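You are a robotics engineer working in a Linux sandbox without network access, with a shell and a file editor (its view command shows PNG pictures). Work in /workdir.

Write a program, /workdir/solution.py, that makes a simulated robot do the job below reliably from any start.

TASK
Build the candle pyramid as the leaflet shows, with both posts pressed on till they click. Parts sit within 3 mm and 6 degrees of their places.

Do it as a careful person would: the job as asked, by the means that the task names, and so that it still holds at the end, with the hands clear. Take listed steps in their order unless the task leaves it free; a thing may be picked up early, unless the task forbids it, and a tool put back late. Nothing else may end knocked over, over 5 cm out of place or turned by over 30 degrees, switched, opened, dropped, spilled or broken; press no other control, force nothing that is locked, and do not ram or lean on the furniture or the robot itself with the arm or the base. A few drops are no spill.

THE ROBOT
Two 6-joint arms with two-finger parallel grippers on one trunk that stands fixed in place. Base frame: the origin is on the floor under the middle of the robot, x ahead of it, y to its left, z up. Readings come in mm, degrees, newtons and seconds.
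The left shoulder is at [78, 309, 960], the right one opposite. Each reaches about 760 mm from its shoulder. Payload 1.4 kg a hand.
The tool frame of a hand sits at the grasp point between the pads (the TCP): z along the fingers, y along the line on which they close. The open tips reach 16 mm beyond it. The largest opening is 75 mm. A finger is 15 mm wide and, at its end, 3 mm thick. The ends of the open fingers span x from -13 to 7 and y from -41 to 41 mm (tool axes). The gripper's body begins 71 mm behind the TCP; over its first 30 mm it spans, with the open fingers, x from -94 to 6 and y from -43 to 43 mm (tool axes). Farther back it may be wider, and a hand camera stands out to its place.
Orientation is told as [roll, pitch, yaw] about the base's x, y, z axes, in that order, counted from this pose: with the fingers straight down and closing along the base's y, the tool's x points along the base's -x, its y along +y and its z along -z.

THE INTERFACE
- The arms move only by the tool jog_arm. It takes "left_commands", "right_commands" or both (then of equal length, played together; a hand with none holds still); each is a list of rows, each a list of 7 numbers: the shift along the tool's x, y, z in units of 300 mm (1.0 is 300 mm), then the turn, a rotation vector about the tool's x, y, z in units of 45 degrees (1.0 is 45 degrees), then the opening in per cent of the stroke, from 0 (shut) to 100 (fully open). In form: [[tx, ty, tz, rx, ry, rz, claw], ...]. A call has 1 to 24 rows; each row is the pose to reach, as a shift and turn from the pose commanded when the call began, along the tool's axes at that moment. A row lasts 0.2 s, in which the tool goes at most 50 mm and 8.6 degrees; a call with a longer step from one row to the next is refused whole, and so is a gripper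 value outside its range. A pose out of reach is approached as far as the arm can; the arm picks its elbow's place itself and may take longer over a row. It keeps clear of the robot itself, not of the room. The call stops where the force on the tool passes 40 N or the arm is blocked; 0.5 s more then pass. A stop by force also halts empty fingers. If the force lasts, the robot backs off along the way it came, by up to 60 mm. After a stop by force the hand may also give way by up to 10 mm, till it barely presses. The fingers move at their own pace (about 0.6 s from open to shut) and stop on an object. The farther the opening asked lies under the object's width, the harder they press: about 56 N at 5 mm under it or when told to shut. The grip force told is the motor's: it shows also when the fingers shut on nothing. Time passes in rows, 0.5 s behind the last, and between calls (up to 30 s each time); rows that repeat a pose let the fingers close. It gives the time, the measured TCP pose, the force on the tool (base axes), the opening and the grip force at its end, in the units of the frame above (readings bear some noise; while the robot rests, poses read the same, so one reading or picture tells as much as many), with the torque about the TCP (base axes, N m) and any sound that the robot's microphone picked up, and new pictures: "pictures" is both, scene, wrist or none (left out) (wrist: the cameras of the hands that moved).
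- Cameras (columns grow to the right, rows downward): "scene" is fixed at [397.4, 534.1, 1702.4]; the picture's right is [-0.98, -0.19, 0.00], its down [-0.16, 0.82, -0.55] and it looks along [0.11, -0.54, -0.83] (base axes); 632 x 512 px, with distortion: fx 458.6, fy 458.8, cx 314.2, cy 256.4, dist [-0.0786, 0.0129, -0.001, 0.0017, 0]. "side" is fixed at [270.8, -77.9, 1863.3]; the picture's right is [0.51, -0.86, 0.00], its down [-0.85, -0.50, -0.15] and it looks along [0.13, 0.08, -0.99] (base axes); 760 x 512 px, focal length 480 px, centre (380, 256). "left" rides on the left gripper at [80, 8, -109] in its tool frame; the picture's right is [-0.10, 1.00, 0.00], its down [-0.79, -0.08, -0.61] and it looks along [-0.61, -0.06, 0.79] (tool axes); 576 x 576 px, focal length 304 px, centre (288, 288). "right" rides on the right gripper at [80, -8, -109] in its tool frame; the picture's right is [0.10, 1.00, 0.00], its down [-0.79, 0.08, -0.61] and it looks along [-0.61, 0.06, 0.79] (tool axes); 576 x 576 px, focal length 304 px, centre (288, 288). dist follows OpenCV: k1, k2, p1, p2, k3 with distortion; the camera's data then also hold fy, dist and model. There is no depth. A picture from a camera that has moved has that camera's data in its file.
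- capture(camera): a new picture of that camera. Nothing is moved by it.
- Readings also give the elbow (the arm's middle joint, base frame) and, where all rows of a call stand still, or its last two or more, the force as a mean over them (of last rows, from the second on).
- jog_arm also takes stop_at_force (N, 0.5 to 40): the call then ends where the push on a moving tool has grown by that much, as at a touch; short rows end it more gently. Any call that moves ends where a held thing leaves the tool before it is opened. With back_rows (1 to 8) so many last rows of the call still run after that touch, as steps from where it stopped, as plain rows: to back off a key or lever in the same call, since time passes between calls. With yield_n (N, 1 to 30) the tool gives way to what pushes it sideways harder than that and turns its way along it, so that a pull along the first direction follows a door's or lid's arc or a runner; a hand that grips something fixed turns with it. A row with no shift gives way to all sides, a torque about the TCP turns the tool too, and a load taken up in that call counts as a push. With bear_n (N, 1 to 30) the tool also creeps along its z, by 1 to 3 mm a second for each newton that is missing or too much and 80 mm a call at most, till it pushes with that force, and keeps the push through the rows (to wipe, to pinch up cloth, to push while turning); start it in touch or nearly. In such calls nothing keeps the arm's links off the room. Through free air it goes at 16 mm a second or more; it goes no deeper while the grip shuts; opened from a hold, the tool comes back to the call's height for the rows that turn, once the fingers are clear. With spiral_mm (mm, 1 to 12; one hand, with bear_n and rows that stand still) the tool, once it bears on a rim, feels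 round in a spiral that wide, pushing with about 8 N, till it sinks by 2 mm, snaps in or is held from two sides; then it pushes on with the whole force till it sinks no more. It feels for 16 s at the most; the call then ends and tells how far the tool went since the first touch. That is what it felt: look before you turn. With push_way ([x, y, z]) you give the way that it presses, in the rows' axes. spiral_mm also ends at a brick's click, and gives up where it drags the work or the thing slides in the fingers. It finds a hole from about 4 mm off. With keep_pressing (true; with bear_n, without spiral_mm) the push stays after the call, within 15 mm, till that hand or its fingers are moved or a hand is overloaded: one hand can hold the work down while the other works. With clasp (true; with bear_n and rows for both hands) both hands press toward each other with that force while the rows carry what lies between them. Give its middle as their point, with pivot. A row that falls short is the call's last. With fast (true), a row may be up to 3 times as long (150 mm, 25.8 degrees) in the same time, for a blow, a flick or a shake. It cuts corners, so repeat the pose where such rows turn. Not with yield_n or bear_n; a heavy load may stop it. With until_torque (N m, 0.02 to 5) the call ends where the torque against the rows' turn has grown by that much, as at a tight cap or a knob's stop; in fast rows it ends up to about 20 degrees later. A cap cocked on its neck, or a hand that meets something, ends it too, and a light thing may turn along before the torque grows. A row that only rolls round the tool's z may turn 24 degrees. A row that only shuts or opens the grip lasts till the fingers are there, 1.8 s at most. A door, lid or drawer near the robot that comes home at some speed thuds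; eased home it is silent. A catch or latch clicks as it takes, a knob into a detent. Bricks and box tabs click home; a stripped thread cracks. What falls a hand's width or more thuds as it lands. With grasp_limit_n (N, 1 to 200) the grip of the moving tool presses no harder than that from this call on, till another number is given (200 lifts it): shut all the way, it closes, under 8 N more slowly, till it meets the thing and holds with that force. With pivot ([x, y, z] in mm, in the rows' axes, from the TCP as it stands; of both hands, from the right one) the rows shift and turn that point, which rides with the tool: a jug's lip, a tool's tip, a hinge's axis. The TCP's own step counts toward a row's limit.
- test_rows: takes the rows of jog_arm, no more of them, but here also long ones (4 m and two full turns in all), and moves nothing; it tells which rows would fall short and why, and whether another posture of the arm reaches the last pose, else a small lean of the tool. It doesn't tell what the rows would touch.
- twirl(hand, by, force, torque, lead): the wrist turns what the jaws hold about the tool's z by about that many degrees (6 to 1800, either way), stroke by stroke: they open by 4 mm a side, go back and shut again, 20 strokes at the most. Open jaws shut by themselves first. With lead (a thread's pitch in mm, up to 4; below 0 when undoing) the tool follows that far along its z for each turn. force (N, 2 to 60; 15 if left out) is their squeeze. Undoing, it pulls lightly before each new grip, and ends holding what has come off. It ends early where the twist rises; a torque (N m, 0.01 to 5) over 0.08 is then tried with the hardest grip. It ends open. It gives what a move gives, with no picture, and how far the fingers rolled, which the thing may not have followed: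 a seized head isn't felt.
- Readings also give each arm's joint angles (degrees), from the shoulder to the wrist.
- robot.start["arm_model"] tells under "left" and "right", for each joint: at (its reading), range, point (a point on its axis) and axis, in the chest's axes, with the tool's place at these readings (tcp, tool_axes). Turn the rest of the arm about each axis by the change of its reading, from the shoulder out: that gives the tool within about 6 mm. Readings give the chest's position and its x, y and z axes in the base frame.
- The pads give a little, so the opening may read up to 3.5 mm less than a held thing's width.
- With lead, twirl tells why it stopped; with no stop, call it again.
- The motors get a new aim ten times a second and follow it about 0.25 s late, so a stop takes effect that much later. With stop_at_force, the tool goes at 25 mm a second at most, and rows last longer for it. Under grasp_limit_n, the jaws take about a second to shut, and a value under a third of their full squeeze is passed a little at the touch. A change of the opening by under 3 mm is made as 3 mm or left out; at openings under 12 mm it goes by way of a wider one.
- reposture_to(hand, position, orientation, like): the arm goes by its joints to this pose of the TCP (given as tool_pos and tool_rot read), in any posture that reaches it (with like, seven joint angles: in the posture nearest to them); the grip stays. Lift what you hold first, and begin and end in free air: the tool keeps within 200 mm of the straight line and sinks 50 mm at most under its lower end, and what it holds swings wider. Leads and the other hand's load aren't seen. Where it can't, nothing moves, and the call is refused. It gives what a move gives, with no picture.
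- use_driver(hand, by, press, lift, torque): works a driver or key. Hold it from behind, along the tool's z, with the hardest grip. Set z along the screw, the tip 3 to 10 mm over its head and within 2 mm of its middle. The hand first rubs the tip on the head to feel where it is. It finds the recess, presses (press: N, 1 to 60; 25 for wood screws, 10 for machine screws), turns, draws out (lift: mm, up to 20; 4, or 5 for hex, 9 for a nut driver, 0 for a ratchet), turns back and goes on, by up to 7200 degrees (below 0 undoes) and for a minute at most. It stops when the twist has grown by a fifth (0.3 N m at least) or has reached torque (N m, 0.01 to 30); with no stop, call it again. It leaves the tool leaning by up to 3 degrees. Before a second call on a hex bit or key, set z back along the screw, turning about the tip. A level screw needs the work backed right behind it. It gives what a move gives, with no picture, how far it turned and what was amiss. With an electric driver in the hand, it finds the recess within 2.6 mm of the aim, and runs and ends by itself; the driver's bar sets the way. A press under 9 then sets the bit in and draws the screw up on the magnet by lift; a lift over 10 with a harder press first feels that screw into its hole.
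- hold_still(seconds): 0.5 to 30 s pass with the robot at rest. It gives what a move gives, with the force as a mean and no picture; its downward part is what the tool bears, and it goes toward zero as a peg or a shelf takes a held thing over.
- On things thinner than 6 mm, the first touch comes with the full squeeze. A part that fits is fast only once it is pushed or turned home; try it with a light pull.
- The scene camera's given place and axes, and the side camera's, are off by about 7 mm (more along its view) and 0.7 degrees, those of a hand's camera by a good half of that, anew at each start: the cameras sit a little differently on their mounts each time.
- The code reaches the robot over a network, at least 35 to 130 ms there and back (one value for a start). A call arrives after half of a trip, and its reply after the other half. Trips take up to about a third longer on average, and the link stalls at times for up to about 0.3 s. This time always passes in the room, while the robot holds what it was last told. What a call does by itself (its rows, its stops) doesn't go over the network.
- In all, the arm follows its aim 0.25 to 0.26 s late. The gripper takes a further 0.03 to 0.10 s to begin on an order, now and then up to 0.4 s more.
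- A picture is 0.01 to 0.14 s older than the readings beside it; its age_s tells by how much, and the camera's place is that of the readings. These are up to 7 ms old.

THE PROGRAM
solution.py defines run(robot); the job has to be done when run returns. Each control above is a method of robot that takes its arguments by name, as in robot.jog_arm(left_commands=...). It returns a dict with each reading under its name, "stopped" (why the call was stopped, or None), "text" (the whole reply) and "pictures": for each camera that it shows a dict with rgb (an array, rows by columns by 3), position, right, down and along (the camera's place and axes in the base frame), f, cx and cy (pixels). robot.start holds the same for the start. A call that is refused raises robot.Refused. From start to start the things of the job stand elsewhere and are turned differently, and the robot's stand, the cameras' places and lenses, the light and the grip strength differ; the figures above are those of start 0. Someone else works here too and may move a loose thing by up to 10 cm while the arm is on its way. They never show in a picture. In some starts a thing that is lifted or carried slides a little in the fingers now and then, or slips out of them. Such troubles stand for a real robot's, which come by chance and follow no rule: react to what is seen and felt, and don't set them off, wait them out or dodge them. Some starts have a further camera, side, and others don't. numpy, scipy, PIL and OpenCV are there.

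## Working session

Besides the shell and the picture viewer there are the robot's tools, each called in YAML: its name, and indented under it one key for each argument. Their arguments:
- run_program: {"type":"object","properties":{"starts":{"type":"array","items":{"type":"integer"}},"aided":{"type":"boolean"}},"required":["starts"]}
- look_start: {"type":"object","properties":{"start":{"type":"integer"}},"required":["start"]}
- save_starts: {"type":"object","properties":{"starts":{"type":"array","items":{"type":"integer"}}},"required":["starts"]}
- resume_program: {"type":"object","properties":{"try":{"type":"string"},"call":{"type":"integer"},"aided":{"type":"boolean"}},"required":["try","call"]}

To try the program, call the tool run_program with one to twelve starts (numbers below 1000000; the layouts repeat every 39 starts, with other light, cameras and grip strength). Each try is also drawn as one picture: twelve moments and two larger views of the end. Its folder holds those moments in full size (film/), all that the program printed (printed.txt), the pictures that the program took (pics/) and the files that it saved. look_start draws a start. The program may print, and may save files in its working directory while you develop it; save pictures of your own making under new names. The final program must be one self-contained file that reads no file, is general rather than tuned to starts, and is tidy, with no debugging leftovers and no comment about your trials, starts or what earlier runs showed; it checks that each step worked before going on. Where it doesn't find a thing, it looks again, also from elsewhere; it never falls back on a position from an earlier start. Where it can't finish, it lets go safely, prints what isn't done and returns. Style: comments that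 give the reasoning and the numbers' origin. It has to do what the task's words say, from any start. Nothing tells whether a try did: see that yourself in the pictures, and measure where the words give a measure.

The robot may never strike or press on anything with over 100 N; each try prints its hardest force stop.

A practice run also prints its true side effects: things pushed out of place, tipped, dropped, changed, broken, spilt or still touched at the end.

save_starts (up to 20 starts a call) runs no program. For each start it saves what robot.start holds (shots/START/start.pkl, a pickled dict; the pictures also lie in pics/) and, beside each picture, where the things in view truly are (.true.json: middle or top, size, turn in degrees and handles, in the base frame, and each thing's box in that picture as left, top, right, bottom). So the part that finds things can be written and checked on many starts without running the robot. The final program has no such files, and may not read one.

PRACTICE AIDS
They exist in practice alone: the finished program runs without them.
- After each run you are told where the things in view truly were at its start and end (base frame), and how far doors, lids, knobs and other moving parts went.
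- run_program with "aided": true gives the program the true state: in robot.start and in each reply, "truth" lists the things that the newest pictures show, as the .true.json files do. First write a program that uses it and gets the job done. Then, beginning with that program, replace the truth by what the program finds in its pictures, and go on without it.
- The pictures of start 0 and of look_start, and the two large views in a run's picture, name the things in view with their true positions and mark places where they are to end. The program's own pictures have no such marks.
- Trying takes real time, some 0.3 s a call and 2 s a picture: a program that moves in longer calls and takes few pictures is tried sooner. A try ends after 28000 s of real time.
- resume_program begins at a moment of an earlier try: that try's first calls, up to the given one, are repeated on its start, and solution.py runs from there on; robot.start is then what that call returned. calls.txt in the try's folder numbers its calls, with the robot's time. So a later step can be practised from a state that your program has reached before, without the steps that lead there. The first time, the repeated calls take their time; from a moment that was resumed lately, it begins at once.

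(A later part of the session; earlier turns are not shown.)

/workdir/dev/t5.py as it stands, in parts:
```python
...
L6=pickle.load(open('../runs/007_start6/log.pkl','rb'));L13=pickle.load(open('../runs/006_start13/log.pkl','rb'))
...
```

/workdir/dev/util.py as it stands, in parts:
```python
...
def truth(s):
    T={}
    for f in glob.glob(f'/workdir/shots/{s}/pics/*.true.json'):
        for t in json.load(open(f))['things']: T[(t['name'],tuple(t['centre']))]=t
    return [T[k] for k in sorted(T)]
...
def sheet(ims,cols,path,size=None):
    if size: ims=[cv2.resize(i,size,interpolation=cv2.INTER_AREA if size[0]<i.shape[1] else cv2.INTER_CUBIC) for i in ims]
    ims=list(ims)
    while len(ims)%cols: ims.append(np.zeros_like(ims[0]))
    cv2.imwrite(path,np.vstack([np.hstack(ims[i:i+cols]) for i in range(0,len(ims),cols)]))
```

run_program:
  starts: [0]
  aided: true

```text
start 0: the program ran to its end; ended at 7 s after 29 calls; force stops 0; side effects: none; picture: runs/008_start0/film.png
truly, at the start (base frame, mm): pyramid base middle [576.0, -29.0, 761.0], turned -90.0 degrees; brass candle cup middle [415.0, 330.0, 762.0], turned 87.0 degrees; pyramid candle middle [495.0, 315.0, 786.0], turned -90.0 degrees; brass candle cup middle [425.0, 255.0, 762.0], turned -90.0 degrees; pyramid candle middle [495.0, 255.0, 786.0], turned -90.0 degrees; brass candle cup middle [411.0, 6.0, 753.0], turned 128.0 degrees; pyramid candle middle [495.0, 195.0, 786.0], turned -90.0 degrees; brass candle cup middle [433.0, 91.0, 756.0], turned 3.0 degrees; pyramid candle middle [495.0, 135.0, 786.0], turned -90.0 degrees; turntable middle [452.0, -247.0, 769.0], turned -90.0 degrees; carol singer middle [558.0, -393.0, 775.0], turned 170.0 degrees; carol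 singer middle [392.0, -391.0, 775.0], turned -7.0 degrees; carol singer middle [448.0, -474.0, 749.0], turned 0.0 degrees; cross bar middle [565.0, -249.0, 758.0], turned -98.0 degrees; spindle middle [650.0, -386.0, 839.0], turned -90.0 degrees; fan wheel middle [620.0, 225.0, 768.0], turned -90.0 degrees
truly, at the end (base frame, mm): pyramid base middle [576.0, -29.0, 761.0], turned -90.0 degrees; brass candle cup middle [415.0, 330.0, 762.0], turned 87.0 degrees; pyramid candle middle [495.0, 315.0, 786.0], turned -90.0 degrees; brass candle cup middle [425.0, 255.0, 762.0], turned -90.0 degrees; pyramid candle middle [495.0, 255.0, 786.0], turned -90.0 degrees; brass candle cup middle [411.0, 6.0, 753.0], turned 128.0 degrees; pyramid candle middle [495.0, 195.0, 786.0], turned -90.0 degrees; brass candle cup middle [433.0, 91.0, 756.0], turned 3.0 degrees; pyramid candle middle [495.0, 135.0, 786.0], turned -90.0 degrees; turntable middle [452.0, -247.0, 769.0], turned -90.0 degrees; carol singer middle [558.0, -393.0, 775.0], turned 170.0 degrees; carol singer middle [392.0, -391.0, 775.0], turned -7.0 degrees; carol singer middle [448.0, -474.0, 749.0], turned 0.0 degrees; cross bar middle [565.0, -249.0, 758.0], turned -98.0 degrees; spindle middle [650.0, -386.0, 839.0], turned -90.0 degrees; fan wheel middle [620.0, 225.0, 768.0], turned -90.0 degrees
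 by 10.0 mm and 0.0 degrees; no clear posture reaches the last pose fr
[230, 550, 760] [0. 0. 0.] [230, 320, 760] 100 | every row is in reach
[230, 550, 760] [ 0.  0. 90.] [230, 320, 760] 100 | every row is in reach
[252, 356, 760] [  0.   0. -90.] [160, 356, 760] 100 | left hand would fall short: row 8, 9, 10, 11, 12, 13, 14, 15, 16, 17, 18, 19, 20, 21, 22, 23, 24 (row 8: the arm would meet the robot's body; short by 4.0 mm and 0.0 degrees; no clear posture reaches 
[252, 356, 760] [ 0.  0. 90.] [160, 356, 760] 100 | left hand would fall short: row 8, 9, 10, 11, 12, 13, 14, 15, 16, 17, 18, 19, 20, 21, 22, 23, 24 (row 8: the arm would meet the robot's body; short by 4.0 mm and 0.0 degrees; no clear posture reaches 
[252, 250, 760] [  0.   0. -90.] [160, 250, 760] 100 | left hand would fall short: row 8, 9, 10, 11, 12, 13, 14, 15, 16, 17, 18, 19, 20, 21, 22, 23, 24 (row 8: the arm would meet the robot's body; short by 4.0 mm and 0.0 degrees; no clear posture reaches 
[252, 250, 760] [ 0.  0. 90.] [160, 250, 760] 100 | left hand would fall short: row 8, 9, 10, 11, 12, 13, 14, 15, 16, 17, 18, 19, 20, 21, 22, 23, 24 (row 8: the arm would meet the robot's body; short by 4.0 mm and 0.0 degrees; no clear posture reaches 
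[350, -50, 1000] [  0. -20.   0.] [350, -326, 1000] 100 | left hand would fall short: row 4, 5, 6, 7, 8, 9, 10, 11, 12, 13, 14, 15, 16, 17, 18, 19, 20, 21, 22, 23, 24 (row 4: joint 4 at its end (1 is at the shoulder); short by 13.0 mm and 0.0 degrees; no cle
[242, 100, 760] [  0.   0. -90.] [150, 100, 760] 40 | left hand would fall short: row 11, 12, 13, 14, 15, 16, 17, 18, 19, 20, 21, 22, 23, 24 (row 11: the arm would meet the robot's body; short by 4.0 mm and 0.0 degrees; no clear posture reaches the last 
[252, 250, 760] [  0.   0. -90.] [160, 250, 760] 40 | left hand would fall short: row 13, 14, 15, 16, 17, 18, 19, 20, 21, 22, 23, 24 (row 13: the arm would meet the robot's body; short by 3.0 mm and 0.0 degrees; no clear posture reaches the last pose fro
[252, 250, 760] [ 15.   0. -90.] [160, 250, 760] 40 | left hand would fall short: row 8, 9, 10, 11, 12, 13, 14, 15, 16, 17, 18, 19, 20, 21, 22, 23, 24 (row 8: the arm would meet the robot's body; short by 4.0 mm and 0.0 degrees; no clear posture reaches 
[252, 250, 760] [-15.   0. -90.] [160, 250, 760] 40 | left hand would fall short: row 18, 19, 20, 21, 22, 23, 24 (row 18: the arm would meet the robot's body; short by 6.0 mm and 0.0 degrees; no clear posture reaches the last pose from here)
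```

```bash
cd /workdir; cut -c1-260 runs/008*/printed.txt | head -12
```

```text
[292, 100, 720] [0. 0. 0.] [200, 100, 720] 100 | left hand would fall short: row 9, 10, 11, 12, 13, 14, 15, 16, 17, 18, 19, 20, 21, 22, 23, 24 (row 9: the arm would meet the robot's body; short by 6.0 mm and 0.0 degrees; no clear posture reaches the
[292, 100, 760] [0. 0. 0.] [200, 100, 760] 100 | every row is in reach
[292, 100, 800] [0. 0. 0.] [200, 100, 800] 100 | every row is in reach
[292, 100, 850] [0. 0. 0.] [200, 100, 850] 100 | every row is in reach
[292, 100, 900] [0. 0. 0.] [200, 100, 900] 100 | every row is in reach
dict_keys(['stopped', 'text', 'every row is in reach', 'truth', 'pictures']) every row is in reach
[242, 100, 720] [  0.   0. -90.] [150, 100, 720] 100 | left hand would fall short: row 11, 12, 13, 14, 15, 16, 17, 18, 19, 20, 21, 22, 23, 24 (row 11: the arm would meet the robot's body; short by 4.0 mm and 0.0 degrees; no clear posture reaches the last 
[242, 100, 760] [  0.   0. -90.] [150, 100, 760] 100 | left hand would fall short: row 6, 7, 8, 9, 10, 11, 12, 13, 14, 15, 16, 17, 18, 19, 20, 21, 22, 23, 24 (row 6: the arm would meet the robot's body; short by 6.0 mm and 0.0 degrees; no clear posture re
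[242, 100, 800] [  0.   0. -90.] [150, 100, 800] 100 | left hand would fall short: row 6, 7, 8, 9, 10, 11, 12, 13, 14, 15, 16, 17, 18, 19, 20, 21, 22, 23, 24 (row 6: the arm would meet the robot's body; short by 6.0 mm and 0.0 degrees; no clear posture re
[242, 100, 850] [  0.   0. -90.] [150, 100, 850] 100 | left hand would fall short: row 11, 12, 13, 14, 15, 16, 17, 18, 19, 20, 21, 22, 23, 24 (row 11: the arm would meet the robot's body; short by 6.0 mm and 0.0 degrees; no clear posture reaches the last 
[242, 100, 760] [  0.   0. -60.] [150, 100, 760] 100 | left hand would fall short: row 7, 8, 9, 10, 11, 12, 13, 14, 15, 16, 17, 18, 19, 20, 21, 22, 23, 24 (row 7: the arm would meet the robot's body; short by 3.0 mm and 0.0 degrees; no clear posture reach
[332, 100, 760] [  0. -30.   0.] [240, 100, 760] 100 | left hand would fall short: row 7, 8, 9, 10, 11, 12, 13, 14, 15, 16, 17, 18, 19, 20, 21, 22, 23, 24 (row 7: the arm would meet the robot's body; short by 6.0 mm and 0.0 degrees; no clear posture reach
```

```bash
cd /workdir; ls; ls dev runs; cat dev/lib1.py; cat dev/util.py
```

```text
dev
pics
runs
shots
solution.py
start0
v
dev:
base13.pkl
base13b.pkl
cal6.pkl
cal6x.pkl
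fitdev.py
lib0.py
lib1.py
t1.py
t2.py
t3.py
t4.py
t5.py
t6.py
util.py

runs:
003_start5
004_start5
005_start0
006_start13
007_start6
008_start0
import numpy as np, pickle
from scipy.spatial.transform import Rotation as Rot
R0=np.diag([-1.,1,-1])
def rpy(r,p,y): return Rot.from_euler('xyz',[r,p,y],degrees=True).as_matrix()@R0
def to_rpy(R): return Rot.from_matrix(R@R0).as_euler('xyz',degrees=True)
def rv(R): return Rot.from_matrix(R).as_rotvec()
def ex(v): return Rot.from_rotvec(v).as_matrix()
def Rx(a): a=np.radians(a);c,s=np.cos(a),np.sin(a);return np.array([[1,0,0],[0,c,-s],[0,s,c]])
def Ry(a): a=np.radians(a);c,s=np.cos(a),np.sin(a);return np.array([[c,0,s],[0,1,0],[-s,0,c]])
def Rz(a): a=np.radians(a);c,s=np.cos(a),np.sin(a);return np.array([[c,-s,0],[s,c,0],[0,0,1]])
np.set_printoptions(precision=1,suppress=True,linewidth=200)
T0=np.array([[0,0,1.],[0,1,0],[-1,0,0]])
LO=np.array([-148,-88,2,-88,2,-118.]);HI=np.array([173,118,175,88,178,118.])
def fk(h,q):
    s=1 if h=='left' else -1
    R=Rz(-s*q[0]);p=np.array([60,300.*s,960])+R@[20,0,0]
    R=R@Ry(q[1]);p=p+R@[0,0,264]
    R=R@Ry(q[2]-90);p=p+R@[245,0,60]
    R=R@Ry(q[3]);p=p+R@[74,0,0]
    R=R@Rz(s*(q[4]-90))@Rx(-s*q[5])@T0
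    return p+R@[44,0,166.3],R
def ik(h,p,R):
    s=1 if h=='left' else -1
    W=np.array(p)-R@[44,0,166.3]-[60,300*s,960]
    az=np.degrees(np.arctan2(W[1],W[0]));A=Rz(-az)@R@T0.T
    a=A[:,0];q5=np.degrees(np.arcsin(a[1]));ph=np.degrees(np.arctan2(-a[2],a[0]))
    B=(Ry(ph)@Rz(q5)).T@A;q6=np.degrees(np.arctan2(B[2,1],B[1,1]))
    r=np.hypot(W[0],W[1])-20-74*np.cos(np.radians(ph));z=W[2]+74*np.sin(np.radians(ph))
    l2=np.hypot(245,60);c=(r*r+z*z-264**2-l2**2)/(2*264*l2)
    if abs(c)>1: return None
    e=np.arccos(c);q2=np.degrees(np.arctan2(r,z)-np.arctan2(l2*np.sin(e),264+l2*np.cos(e)))
    q3=np.degrees(e+np.arctan2(60,245))
    q=np.array([-s*az,q2,q3,ph-(q2+q3-90),90+s*q5,-s*q6])
    return q if (q>=LO).all() and (q<=HI).all() else None
LOG=[]
def log(tag,r):
    d=dict(r); d['tag']=tag; LOG.append(d)
def dump(): pickle.dump(LOG,open('log.pkl','wb'))
def joints(r,h): return np.delete(np.array(r[h+'_joint angles']),2)
class Arm:
    def __init__(s,robot,h):
        s.robot,s.h=robot,h; s.r=robot.start
        s.p=np.array(s.r[h+'_tool_pos']); s.R=rpy(*s.r[h+'_tool_rot']); s.claw=100
    def meas(s): return np.array(s.r[s.h+'_tool_pos']), rpy(*s.r[s.h+'_tool_rot'])
    def q(s): return joints(s.r,s.h)
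    def play(s,poses,tag='',quiet=False,**kw):
        for a,b in poses:
            if ik(s.h,a,b) is None: print('UNREACH',tag,a,to_rpy(b)); return
        while poses:
            ch,poses=poses[:24],poses[24:]
            rows=[[*map(float,s.R.T@(a-s.p)/300),*map(float,np.degrees(rv(s.R.T@b))/45),float(s.claw)] for a,b in ch]
            k=dict(kw)
            if poses: k.pop('pictures',None)
            s.r=s.robot.jog_arm(**{s.h+'_commands':rows},**k)
            s.p,s.R=ch[-1]
            if 'out of reach' in s.r['text']:
                print('CLIP',tag,[l for l in s.r['text'].split(chr(10)) if 'out of reach' in l]); s.p,s.R=s.meas(); break
            if s.r['stopped']: print('STOP',s.r['stopped']); break
        mp,mR=s.meas(); qc=ik(s.h,s.p,s.R)
        if not quiet: print(f"{tag} t={s.r['clock']} {s.h[0]} cmd",s.p,to_rpy(s.R),'dp',mp-s.p,'dq',None if qc is None else s.q()-qc,'F',s.r[s.h+'_force'],'w',s.r[s.h+'_width'])
        s.r['cmd']=(s.p,s.R); s.r['hand']=s.h; s.r['qc']=qc
        log(tag,s.r)
        return s.r
    def go(s,p=None,R=None,claw=None,step=40,astep=7,hold=0,**kw):
        p=s.p if p is None else np.array(p,float); R=s.R if R is None else R
        if claw is not None: s.claw=claw
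        n=int(max(1,np.ceil(np.linalg.norm(p-s.p)/step),np.ceil(np.degrees(np.linalg.norm(rv(s.R.T@R)))/astep)))
        p0,Ra=s.p,s.R; w=rv(Ra.T@R)
        return s.play([(p0+(p-p0)*k/n,Ra@ex(w*k/n)) for k in range(1,n+1)]+[(p,R)]*hold,**kw)
    def goq(s,q,n=1,hold=0,**kw):
        q0=ik(s.h,s.p,s.R); q=np.array(q,float)
        while True:
            P=[fk(s.h,q0+(q-q0)*k/n) for k in range(0,n+1)]
            if all(np.linalg.norm(a[0]-b[0])<45 and np.degrees(np.linalg.norm(rv(a[1].T@b[1])))<8 for a,b in zip(P,P[1:])): break
            n+=1
        return s.play(P[1:]+[P[-1]]*hold,**kw)
import numpy as np, cv2, pickle, json, glob
from scipy.spatial.transform import Rotation as Rot
def load(s): return pickle.load(open(f'/workdir/shots/{s}/start.pkl','rb'))
def truth(s):
    T={}
    for f in glob.glob(f'/workdir/shots/{s}/pics/*.true.json'):
        for t in json.load(open(f))['things']: T[(t['name'],tuple(t['centre']))]=t
    return [T[k] for k in sorted(T)]
def ray(p,uv):
    K=np.array([[p['f'],0,p['cx']],[0,p.get('fy',p['f']),p['cy']],[0,0,1.]])
    n=cv2.undistortPoints(np.array(uv,float).reshape(-1,1,2),K,np.array(p.get('dist',np.zeros(5)),float)).reshape(2)
    d=n[0]*np.array(p['right'])+n[1]*np.array(p['down'])+np.array(p['along'])
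    return np.array(p['position'],float),d/np.linalg.norm(d)
def tri(rays):
    A=np.zeros((3,3));b=np.zeros(3)
    for o,d in rays:
        M=np.eye(3)-np.outer(d,d);A+=M;b+=M@o
    return np.linalg.solve(A,b)
def sheet(ims,cols,path,size=None):
    if size: ims=[cv2.resize(i,size,interpolation=cv2.INTER_AREA if size[0]<i.shape[1] else cv2.INTER_CUBIC) for i in ims]
    ims=list(ims)
    while len(ims)%cols: ims.append(np.zeros_like(ims[0]))
    cv2.imwrite(path,np.vstack([np.hstack(ims[i:i+cols]) for i in range(0,len(ims),cols)]))
```

```bash
cd /workdir; cat dev/fitdev.py; cat dev/t3.py; cat dev/t4.py; cat dev/t5.py
```

```text
"""Dev tool: fit lathe models (with free dimensions) and camera poses to picture edges."""
from util import *
from lib1 import *
from scipy.optimize import least_squares
class Cam:
    def __init__(s,p,hand=None,width=75):
        s.rgb=p['rgb'];s.t=np.array(p['position'],float)
        U,_,V=np.linalg.svd(np.array([p['right'],p['down'],p['along']]).T);s.R=U@V
        s.f=p['f'];s.c=np.array([p['cx'],p['cy']])-.5;s.R0,s.t0=s.R.copy(),s.t.copy()
        s.img=cv2.GaussianBlur(np.sqrt(s.rgb.astype(np.float32)+4),(0,0),.6)
        s.mask=np.zeros(s.rgb.shape[:2],np.uint8)
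        if hand:
            d=(cv2.GaussianBlur(s.rgb,(0,0),1).max(2)<62).astype(np.uint8);d[:235]=0
            d=cv2.morphologyEx(d,cv2.MORPH_OPEN,np.ones((3,3)));d[420:,50:530]=1
            n,l=cv2.connectedComponents(d);s.mask=cv2.dilate((l==l[500,288]).astype(np.uint8),np.ones((9,9)))
    def proj(s,P,d=None):
        R,t=(s.R,s.t) if d is None else (ex(d[3:]/200)@s.R,s.t+d[:3])
        Q=(P-t)@R;return Q[...,:2]/np.maximum(Q[...,2:],1)*s.f+s.c
    def move(s,d): s.R,s.t=ex(d[3:]/200)@s.R,s.t+d[:3]
    def ray(s,uv):
        d=s.R@np.r_[(np.array(uv)-s.c)/s.f,1];return s.t,d/np.linalg.norm(d)
    def onz(s,uv,z): o,d=s.ray(uv);return o+d*(z-o[2])/d[2]
def hidden(P,C,bodies,eps=.35):
    out=np.zeros(len(P),bool)
    for prof,rims,p,R in bodies:
        A=(P-p)@R;D=(C-p)@R-A;D=D/np.linalg.norm(D,axis=1)[:,None];D[:,2]+=1e-9
        for (r0,z0),(r1,z1) in zip(prof,prof[1:]):
            if z1-z0<1e-3: continue
            k=(r1-r0)/(z1-z0);sa,sb=(z0+.1-A[:,2])/D[:,2],(z1-.1-A[:,2])/D[:,2]
            lo,hi=np.maximum(np.minimum(sa,sb),.3),np.minimum(np.maximum(sa,sb),400)
            m=r0-eps+k*(A[:,2]-z0);n=k*D[:,2]
            a=D[:,0]**2+D[:,1]**2-n*n;b=A[:,0]*D[:,0]+A[:,1]*D[:,1]-m*n;c=A[:,0]**2+A[:,1]**2-m*m
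            sm=np.clip(-b/(a+1e-12),lo,np.maximum(lo,hi));f=lambda s:a*s*s+2*b*s+c
            out|=(hi>lo)&(np.minimum(f(sm),np.minimum(f(lo),f(hi)))<0)
    return out
def samples(cam,bodies,gap=3):
    """rows: body, vertex a, vertex b, frac, azimuth, kind"""
    S=[]
    for bi,(prof,rims,p,R) in enumerate(bodies):
        C=(cam.t-p)@R;V=np.array(list(prof)+list(rims),float);sc=cam.f/np.linalg.norm(C-[0,0,V[:,1].mean()])
        for i,(r,z) in enumerate(V):
            n=int(np.clip(2*np.pi*r*sc/gap,8,200));ph=np.arange(n)*2*np.pi/n
            if i<len(prof):
                pr=V[i-1] if i else [0,z];nx=V[i+1] if i+1<len(prof) else [0,z]
                rad=C[0]*np.cos(ph)+C[1]*np.sin(ph)-r
                u=np.array([r-pr[0],z-pr[1]]);v=np.array([nx[0]-r,nx[1]-z])
                fa=rad*u[1]-(C[2]-z)*u[0]>0;fb=rad*v[1]-(C[2]-z)*v[0]>0
                ang=np.degrees(np.arctan2(u[0]*v[1]-u[1]*v[0],u@v))
                ph=ph[((fa^fb)&(ang>0))|(fa&fb&(abs(ang)>25))]
            S+=[(bi,i,i,0,a,0) for a in ph]
        for i in range(len(prof)-1):
            (r0,z0),(r1,z1)=prof[i],prof[i+1]
            if z1-z0<1e-3: continue
            k=(r1-r0)/(z1-z0);c=(r0+k*(C[2]-z0))/np.hypot(C[0],C[1])
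            if abs(c)>=1: continue
            n=int((z1-z0)*sc/gap+.5)
            for sg in(1,-1): S+=[(bi,i,i+1,(j+.5)/n,np.arctan2(C[1],C[0])+sg*np.arccos(c),1) for j in range(n)]
    S=np.array(S);P=points(S,bodies);S2=S.copy();S2[:,4]+=.01*(S[:,5]==0);S2[:,3]+=.01*(S[:,5]==1)
    uv=cam.proj(P);T=cam.proj(points(S2,bodies))-uv;N=T[:,::-1]*[1,-1]/(np.linalg.norm(T,axis=1)[:,None]+1e-12)
    ok=(uv>4).all(1)&(uv<571).all(1)&((P-cam.t)@cam.R[:,2]>10)
    ok[ok]&=cam.mask[uv[ok,1].astype(int),uv[ok,0].astype(int)]==0
    ok[ok]&=~hidden(P[ok],cam.t,bodies)
    return S[ok],uv[ok],N[ok]
def points(S,bodies):
    P=np.zeros((len(S),3))
    for bi,(prof,rims,p,R) in enumerate(bodies):
        m=S[:,0]==bi;s=S[m];V=np.array(list(prof)+list(rims),float)
        rz=V[s[:,1].astype(int)]*(1-s[:,3:4])+V[s[:,2].astype(int)]*s[:,3:4]
        P[m]=np.c_[rz[:,0]*np.cos(s[:,4]),rz[:,0]*np.sin(s[:,4]),rz[:,1]]@R.T+p
    return P
def search(cam,uv,N,sig):
    k=int(np.ceil(2.5*sig+1.5))*2;d=np.arange(-k,k+1)*.5;T=N[:,::-1]*[1,-1]
    I=0
    for o in(-1,0,1):
        X=(uv[:,None]+N[:,None]*d[None,:,None]+o*T[:,None]).astype(np.float32)
        I=I+cv2.remap(cam.img,X[...,0],X[...,1],cv2.INTER_CUBIC,borderMode=cv2.BORDER_REPLICATE)/3
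    G=np.linalg.norm(I[:,2:]-I[:,:-2],axis=2);d=d[1:-1]
    a,b,c=G[:,:-2],G[:,1:-1],G[:,2:];pk=(b>=a)&(b>c)
    off=d[1:-1]+.25*(a-c)/np.minimum(a-2*b+c,-1e-6)*pk
    sc=pk*b*np.exp(-off**2/(2*sig**2));j=sc.argmax(1);i=np.arange(len(j))
    g=b[i,j]*(sc[i,j]>0);return off[i,j],g**2/(g**2+.6**2)
def fit(cams,build,x,free,sigs,camfree=True,camprior=None,hold=.05):
    """build(x,k)-> bodies seen by camera k. free: names in x"""
    x=dict(x)
    for sig in sigs:
        rows=[];rhs=[];nf=len(free);n=nf+6*len(cams)*camfree;stat=[]
        for k,c in enumerate(cams):
            B=build(x,k);S,uv,N=samples(c,B);off,w=search(c,uv,N,sig);P=points(S,B)
            J=np.zeros((len(S),n))
            for i,f in enumerate(free):
                y=dict(x);y[f]+=.01;J[:,i]=((c.proj(points(S,build(y,k)))-uv)*N).sum(1)/.01
            if camfree:
                for i in range(6): J[:,nf+6*k+i]=((c.proj(P,np.eye(6)[i]*.01)-uv)*N).sum(1)/.01
            rows.append((J,off,w));stat.append(round(float(np.median(abs(off[w>.5]))),2))
        J,off,w=[np.concatenate(a) for a in zip(*rows)];d=np.zeros(n)
        for it in range(6):
            ww=w/(1+((off-J@d)/max(.35,sig*.3))**2)
            H=J.T@(J*ww[:,None])+np.eye(n)*hold;d=np.linalg.solve(H,J.T@(ww*off))
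        for i,f in enumerate(free): x[f]+=d[i]
        if camfree:
            for k,c in enumerate(cams): c.move(d[nf+6*k:nf+6*k+6])
    return x,stat
def draw(cam,B,size=500,pad=12,box=None):
    S,uv,N=samples(cam,B,gap=2)
    lo,hi=(uv.min(0)-pad,uv.max(0)+pad) if box is None else box;w=(hi-lo).max();lo=(lo+hi)/2-w/2;k=size/w
    im=cv2.warpAffine(cam.rgb[...,::-1],np.array([[k,0,-k*lo[0]],[0,k,-k*lo[1]]]),(size,size),flags=cv2.INTER_CUBIC)
    for p in (uv-lo)*k: cv2.circle(im,(int(p[0]*8),int(p[1]*8)),6,(255,255,0),-1,cv2.LINE_AA,3)
    return np.ascontiguousarray(im[::-1,::-1])
def logcam(r): return Cam(r['pictures'][r['hand']],r['hand'])
def flip(uv): return 575-np.array(uv,float)
from fitdev import *
np.set_printoptions(precision=2)
def base(pb,Rb,full=True):
    B=[([(108,6),(108,18.7),(105,22)],[],pb,Rb)]
    for s,t in((1,1),(1,-1),(-1,1),(-1,-1)): B.append(([(15.55,22),(15.55,30)],[],pb+Rb@[s*70,t*55,0],Rb))
    for s in(1,-1): B.append(([(4,22),(4,34.5),(2.5,36)],[],pb+Rb@[0,s*70,0],Rb))
    B.append(([(15.7,22),(15.7,27.5),(2.9,27.5),(2.9,40.4),(1.3,42)],[],pb,Rb))
    return B
def score(c,B):
    S,uv,N=samples(c,B);off,w=search(c,uv,N,1.);return (w*(abs(off)<.7)).mean()
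def locate(c,B):
    S,uv,N=samples(c,B);g=c.img
    gx,gy=cv2.Sobel(g,-1,1,0)/8,cv2.Sobel(g,-1,0,1)/8
    A=cv2.GaussianBlur(np.dstack([(gx*gx).sum(2),(gx*gy).sum(2),(gy*gy).sum(2)]),(0,0),1.5)*(1-c.mask[...,None])
    m=S[:,0]>0;uv,N=uv[m][::2],N[m][::2];best=[]
    sh=np.array([(a,b) for a in range(-45,46,3) for b in range(-45,46,3)])
    cen=uv.mean(0)
    for ang in (-5,-2.5,0,2.5,5):
      for sc in (.94,1,1.06):
        U=(uv-cen)@Rz(ang)[:2,:2].T*sc+cen
        X=np.clip((U[None]+sh[:,None]).round().astype(int),0,575);a=A[X[...,1],X[...,0]]
        e=a[...,0]*N[:,0]**2+2*a[...,1]*N[:,0]*N[:,1]+a[...,2]*N[:,1]**2
        e=np.maximum(2*e-a[...,0]-a[...,2],0);e=(e/(e+.1)).mean(1);j=e.argmax();best.append((e[j],ang,sc,j))
    e,ang,sc,j=max(best);P=points(S,B)[m][::2];U=(uv-cen)@Rz(ang)[:2,:2].T*sc+cen+sh[j]
    c.move(least_squares(lambda d:np.r_[(c.proj(P,d)-U).ravel()/10,d*.1],np.zeros(6)).x)
    fit([c],lambda x,k:B,{},[],[5,4,3,2,1.5,1,1,1])
    return score(c,B)
if __name__=='__main__':
  L=pickle.load(open('../runs/007_start6/log.pkl','rb'))
  B=base(np.array([460,-40,740.]),np.eye(3));out=[]
  for i in list(range(13,57))+list(range(59,71)):
    r=L[i];h=r['hand'];c=logcam(r);s=locate(c,B)
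    Rt=rpy(*r[h+'_tool_rot']);pt=np.array(r[h+'_tool_pos']);dR=c.R@c.R0.T
    ptrue=c.t+dR@(pt-c.t0);q=joints(r,h);qt=ik(h,ptrue,dR@Rt)
    print(i,r['tag'],h[0],f'{s:.2f}','dTCP',ptrue-pt,'dR',np.degrees(rv(dR)),'q',q,'dq',None if qt is None else qt-q)
    out.append((i,h,q,r['qc'],c.R,c.t,c.R0,c.t0,pt,Rt,s))
  pickle.dump(out,open('cal6.pkl','wb'))
from fitdev import *
np.set_printoptions(precision=2)
D=pickle.load(open('cal6.pkl','rb'))
def lever(h,q):
    s=1 if h=='left' else -1
    a2,a3,a4=np.radians([q[1],q[1]+q[2]-90,q[1]+q[2]-90+q[3]])
    w=np.cos(a4)*(74+70*np.cos(np.radians(q[4]-90)));f=245*np.cos(a3)+60*np.sin(a3);u=264*np.sin(a2)
    return np.array([0,(1.6*u+1.25*f+w)/800,(1.25*f+w)/400,w/150,np.sin(a4)*np.sin(np.radians(q[4]-90))*-.5,0])
def model(h,d,x,sag):
    i,_,q,qc,R,t,R0,t0,pt,Rt,s=d
    q=ik(h,pt,Rt)
    p,Rm=fk(h,q+x[:6]+lever(h,q)*x[12:18]*sag)
    mt,mR=Rt.T@(t0-pt)+x[6:9],ex(np.radians(x[9:12]))@Rt.T@R0
    return p+Rm@mt,Rm@mR
cal={}
for h in('right','left'):
  d=[a for a in D if a[1]==h and not 24<a[0]<57]
  for sag in(0,1):
    def res(x,pr=True):
        o=[]
        for a in d:
            t,R=model(h,a,x,sag);w=rv(a[4]@R.T);o.append(np.r_[a[5]-t+np.cross(w,a[8]-t),np.degrees(w)*4])
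        return np.r_[np.ravel(o),x/([4]*6+[3]*3+[.3]*3+[1]*6)] if pr else np.array(o)/[1,1,1,4,4,4]
    r=least_squares(res,np.zeros(18));print(h,sag,r.x[:6],r.x[6:9],r.x[9:12],r.x[12:]);print('  rms',res(r.x,0).std(0))
  print(res(r.x,0));cal[h]=r.x
pickle.dump(cal,open('cal6x.pkl','wb'))
from fitdev import *
import sys
np.set_printoptions(precision=2)
cal=pickle.load(open('cal6x.pkl','rb'))
def lever(h,q):
    a2,a3,a4=np.radians([q[1],q[1]+q[2]-90,q[1]+q[2]-90+q[3]])
    w=np.cos(a4)*(74+70*np.cos(np.radians(q[4]-90)));f=245*np.cos(a3)+60*np.sin(a3);u=264*np.sin(a2)
    return np.array([0,(1.6*u+1.25*f+w)/800,(1.25*f+w)/400,w/150,np.sin(a4)*np.sin(np.radians(q[4]-90))*-.5,0])
L6=pickle.load(open('../runs/007_start6/log.pkl','rb'));L13=pickle.load(open('../runs/006_start13/log.pkl','rb'))
def c6(i):
    r=L6[i];h=r['hand'];c=logcam(r);x=cal[h];Rt=rpy(*r[h+'_tool_rot']);pt=np.array(r[h+'_tool_pos']);q=ik(h,pt,Rt)
    p,Rm=fk(h,q+x[:6]+lever(h,q)*x[12:18]);c.t=p+Rm@(Rt.T@(c.t0-pt)+x[6:9]);c.R=Rm@ex(np.radians(x[9:12]))@Rt.T@c.R0
    return c
def aim(c,P,uv):
    "turn the camera so that P shows at the clicked (flipped) pixel"
    a=c.ray(flip(uv))[1];b=np.array(P,float)-c.t;b/=np.linalg.norm(b);c.R=ex(np.cross(a,b))@c.R;return c
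I=np.eye(3)
def show(x): print({a:round(float(v),2) for a,v in x.items()})
if __name__=='__main__':
    f=lambda r:np.ascontiguousarray(r['pictures'][r['hand']]['rgb'][::-1,::-1,::-1])
    sheet([f(L6[i])[200:] for i in (74,75,77,78,84,85,89,90,20)],3,'../v/a.png')
```

View /workdir/start0/pics/000_scene.png

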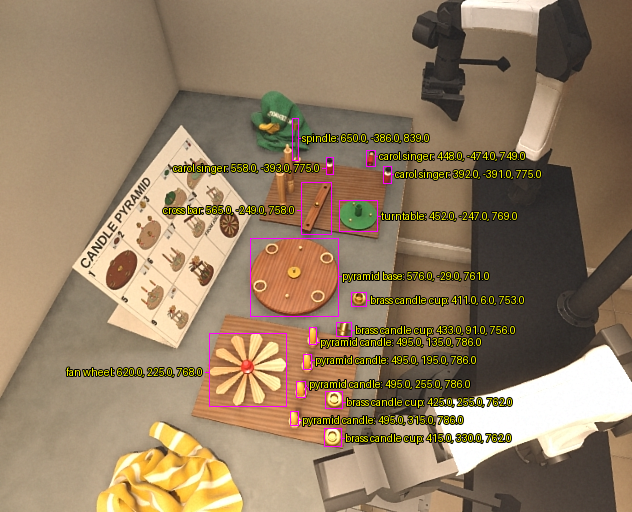

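```bash
cd /workdir; cat > dev/lay.py <<'E'
from util import *
import sys
for s in range(39):
    T=truth(s)
    print('---',s)
    d={}
    for t in T: d.setdefault(t['name'],[]).append(t)
    if s==0: print(T[0]); print(d.keys())
    o=[]
    for n,k in (('pyramid base','B'),('turntable','T'),('cross bar','X'),('spindle','S'),('fan wheel','F'),('pyramid candle','c'),('brass candle cup','u'),('carol singer','s')):
        o.append(k+':'+' '.join(f"({t['centre'][0]:.0f},{t['centre'][1]:.0f}"+(f",y{t.get('yaw',t.get('turn',0)):.0f}" if k in 'BX' else '')+(f",t{t['tilt']:.0f}" if t.get('tilt',0)>3 else '')+")" for t in (d.get(n,[])[:1] if k=='c' else d.get(n,[]))))
    print(' '.join(o))
E
cd dev; python lay.py | grep -v '^---' | cat -n
```

```text
     1	{'name': 'brass candle cup', 'centre': [411.0, 6.0, 753.0], 'size': [34.0, 34.0, 27.0], 'yaw': 128.0, 'tilt': 0, 'foot_top_z': [740.0, 767.0], 'box': [0, 299, 10, 319]}
     2	dict_keys(['brass candle cup', 'carol singer', 'cross bar', 'fan wheel', 'pyramid base', 'pyramid candle', 'spindle', 'turntable'])
     3	B:(576,-29,y-90) T:(452,-247) X:(565,-249,y-98) S:(650,-386) F:(620,225) c:(495,135) u:(411,6) (415,330) (425,255) (433,91,t54) s:(392,-391) (448,-474,t90) (558,-393)
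     4	B:(341,52,y179) T:(248,-215) X:(544,-162,y91) S:(500,-286) F:(470,325) c:(345,235) u:(227,427,t45) (257,301) (275,235) (297,437) s:(409,-357,t90) (416,-272) (462,-321)
     5	B:(391,81,y-90) T:(302,-147) X:(405,-205,y-90) S:(500,-286) F:(470,325) c:(345,235) u:(225,305,t23) (227,198,t54) (298,354) (305,231) s:(245,-250) (452,-243) (456,-336)
     6	B:(437,15,y-96) T:(278,-233) X:(405,-255,y-90) S:(500,-336) F:(470,275) c:(345,185) u:(225,328,t54) (256,160) (268,408) (275,245) s:(335,-328) (446,-346) (537,-406,t66)
     7	B:(460,-90,y-90) T:(352,-297) X:(471,-309,y-92) S:(550,-436) F:(601,226) c:(402,78) u:(312,-57) (332,198) (457,59) (475,203) s:(280,-469) (385,-523,t90) (414,-419)
     8	B:(489,61,y89) T:(373,-163) X:(501,-198,y-90) S:(596,-279) F:(570,325) c:(445,235) u:(324,227,t54) (328,347) (375,295) (391,395) s:(359,-250) (400,-307) (467,-286)
     9	B:(460,-40,y-90) T:(319,-269) X:(485,-285,y-92) S:(550,-386) F:(540,248) c:(395,135) u:(275,143,t54) (322,357) (325,255) (523,72,t115) s:(307,-360) (370,-411) (382,-145,t90)
    10	B:(516,71,y-88) T:(406,-150) X:(541,-237,y-76) S:(607,-285) F:(572,382) c:(443,244) u:(325,317,t54) (330,455) (343,111) (399,380) s:(328,-253) (376,-243) (550,-88)
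    11	B:(486,57,y-173) T:(452,-147) X:(555,-205,y-90) S:(650,-286) F:(667,379) c:(471,416) u:(396,438) (405,307) (531,362) (546,228) s:(396,-311) (447,-319) (605,-253)
    12	B:(407,-8,y-89) T:(252,-197) X:(355,-255,y-90) S:(450,-336) F:(426,249) c:(295,185) u:(225,185) (225,245) (243,368) (377,408) s:(268,-388) (331,-410,t90) (405,-329)
    13	B:(423,-41,y-96) T:(336,-317,t10) X:(481,-258,y-89) S:(600,-386) F:(570,225) c:(445,135) u:(307,196,t115) (347,366,t54) (395,115) (532,344) s:(435,-244) (501,-394) (558,-188)
    14	B:(330,58,y83) T:(302,-147) X:(415,-183,y93) S:(500,-286) F:(478,324) c:(353,235) u:(249,290) (255,351) (283,235) (311,443) s:(232,-336) (348,-310) (459,-106)
    15	B:(454,53,y-90) T:(352,-147) X:(455,-205,y-90) S:(550,-286) F:(526,324) c:(400,235) u:(277,424) (303,114) (339,206) (354,435) s:(343,-245) (395,-246) (519,-367,t90)
    16	B:(374,-43,y-92) T:(257,-251) X:(364,-303,y-86) S:(464,-378) F:(428,232) c:(297,311) u:(213,50) (233,369,t115) (251,245) (388,111) s:(231,-346) (266,-400) (324,-398)
    17	B:(523,21,y-3) T:(376,-201) X:(493,-226,y104) S:(586,-323) F:(570,275) c:(445,185) u:(326,183) (361,99) (365,382) (386,231) s:(395,-296) (447,-297) (490,-403,t90)
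    18	B:(397,71,y178) T:(332,-148) X:(437,-203,y-88) S:(534,-282) F:(520,325) c:(395,235) u:(307,355) (325,295) (340,227) (510,478,t115) s:(310,-279) (346,-319) (422,-372,t90)
    19	B:(343,-25,y179) T:(223,-246) X:(386,-270,y-101) S:(435,-384) F:(420,225) c:(295,135) u:(180,356) (194,64) (195,136) (225,255) s:(282,-371) (331,-184) (400,-385)
    20	B:(431,113,y7) T:(302,-97) X:(427,-164,y-93) S:(500,-236) F:(470,375) c:(345,285) u:(226,416,t31) (269,486) (275,285) (291,350) s:(314,-199) (325,-263) (370,-215)
    21	B:(589,72,y-90) T:(396,-163) X:(555,-205,y-90) S:(650,-286) F:(620,325) c:(495,235) u:(422,140) (425,295) (436,364) (546,458,t45) s:(395,-294) (574,-362,t90) (603,-289)
    22	B:(548,-44,y-89) T:(452,-247) X:(608,-257,y-87) S:(650,-386) F:(620,225) c:(495,135) u:(375,186,t54) (431,294) (449,358) (567,91,t54) s:(410,-466,t90) (420,-340) (541,-235)
    23	B:(476,-69,y-90) T:(374,-302) X:(455,-355,y-90) S:(550,-436) F:(520,175) c:(395,85) u:(279,262) (293,154) (304,78) (417,335) s:(292,-463) (481,-509,t90) (507,-267)
    24	B:(457,21,y-92) T:(338,-195) X:(430,-245,y-88) S:(529,-323) F:(520,275) c:(395,185) u:(298,142) (325,365) (352,290) (357,182) s:(285,-314) (323,-308) (377,-389)
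    25	B:(510,-40,y-90) T:(402,-247) X:(505,-305,y-90) S:(600,-386) F:(570,225) c:(445,135) u:(350,1) (375,255) (375,315) (555,91,t47) s:(416,-438) (467,-379) (529,-157,t56)
    26	B:(517,123,y-176) T:(402,-97) X:(505,-155,y-90) S:(600,-236) F:(583,377) c:(457,465) u:(326,304) (338,149) (372,401) (396,343) s:(356,-10) (462,-205) (550,-288)
    27	B:(560,5,y173) T:(392,-198) X:(505,-255,y-90) S:(600,-336) F:(578,328) c:(445,185) u:(358,95) (375,245) (375,305) (400,428,t115) s:(357,-366) (462,-408,t90) (573,-415,t90)
    28	B:(386,114,y-93) T:(208,-99) X:(355,-155,y-90) S:(450,-236) F:(417,373) c:(292,283) u:(195,506,t46) (205,306) (228,233,t54) (293,508) s:(179,-250) (251,-235) (398,-229)
    29	B:(473,1,y-173) T:(402,-197) X:(505,-255,y-90) S:(600,-336) F:(578,283) c:(446,363) u:(381,298) (386,238) (387,347) (390,178) s:(370,-290) (409,-313) (509,-389)
    30	B:(379,-9,y-89) T:(252,-197) X:(385,-232,y84) S:(450,-336) F:(420,275) c:(295,185) u:(208,54) (225,305) (232,219) (254,380) s:(189,-389) (235,-290) (326,-419,t90)
    31	B:(547,59,y-96) T:(402,-147) X:(505,-205,y-90) S:(600,-286) F:(570,325) c:(445,235) u:(330,459) (365,185) (372,85) (397,377) s:(327,-317) (400,-320) (453,-249)
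    32	B:(424,108,y-93) T:(302,-97) X:(404,-138,y-91) S:(500,-236) F:(470,375) c:(345,285) u:(252,199) (273,345) (275,405) (298,472) s:(287,-239) (422,-288) (442,-91)
    33	B:(365,-37,y-89) T:(205,-255) X:(343,-289,y-89) S:(440,-369) F:(500,270) c:(295,135) u:(195,133) (203,195) (225,255) (253,359,t54) s:(240,-435) (270,-355) (384,-210)
    34	B:(521,10,y-91) T:(414,-247) X:(505,-255,y-90) S:(600,-336) F:(586,267) c:(460,178) u:(340,373,t54) (372,51) (390,239) (391,299) s:(329,-289) (408,-354) (544,-172)
    35	B:(500,-36,y175) T:(352,-247) X:(467,-315,y-104) S:(550,-386) F:(523,208) c:(395,135) u:(317,222) (321,4) (423,368,t54) (486,341) s:(278,-393) (353,-392) (422,-146,t90)
    36	B:(460,110,y-90) T:(308,-105) X:(455,-155,y-90) S:(550,-236) F:(530,432) c:(403,465) u:(303,188) (317,394) (333,463) (477,282) s:(406,-288) (408,-49) (470,-25)
    37	B:(428,19,y-91) T:(302,-197) X:(390,-204,y95) S:(500,-336) F:(470,275) c:(345,185) u:(252,238) (261,110) (275,305) (275,365) s:(243,-300) (298,-345) (312,-387)
    38	B:(527,60,y-100) T:(346,-180) X:(505,-205,y-90) S:(600,-286) F:(570,325) c:(445,235) u:(351,431) (364,192) (375,295) (413,457) s:(364,-270) (493,-336) (548,-266)
    39	B:(441,110,y-11) T:(256,-103) X:(433,-174,y122) S:(512,-237) F:(469,396) c:(345,285) u:(247,174) (249,242,t32) (268,489) (300,396) s:(227,-245) (274,-212) (341,-323,t90)
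    40	B:(608,18,y-93) T:(424,-199) X:(591,-278,y83) S:(650,-336) F:(620,275) c:(495,185) u:(398,82) (398,245) (504,407) (577,393) s:(408,-301) (483,-388) (534,-312)
    41	B:(482,-85,y3) T:(373,-305) X:(506,-353,y-91) S:(600,-437) F:(656,233) c:(456,86) u:(321,226,t116) (361,69) (387,148) (422,269) s:(467,-421) (468,-287) (491,-237)
```

```bash
cd /workdir/dev; python - <<'E'
from t5 import *
f=lambda r:np.ascontiguousarray(r['pictures'][r['hand']]['rgb'][::-1,::-1,::-1])
sheet([f(L13[i]) for i in (3,24,26,29,33,35)],3,'../v/a.png')
sheet([f(L6[i]) for i in (74,77,78,80,84,89)],3,'../v/b.png')
E
```

```text
(no output)
```

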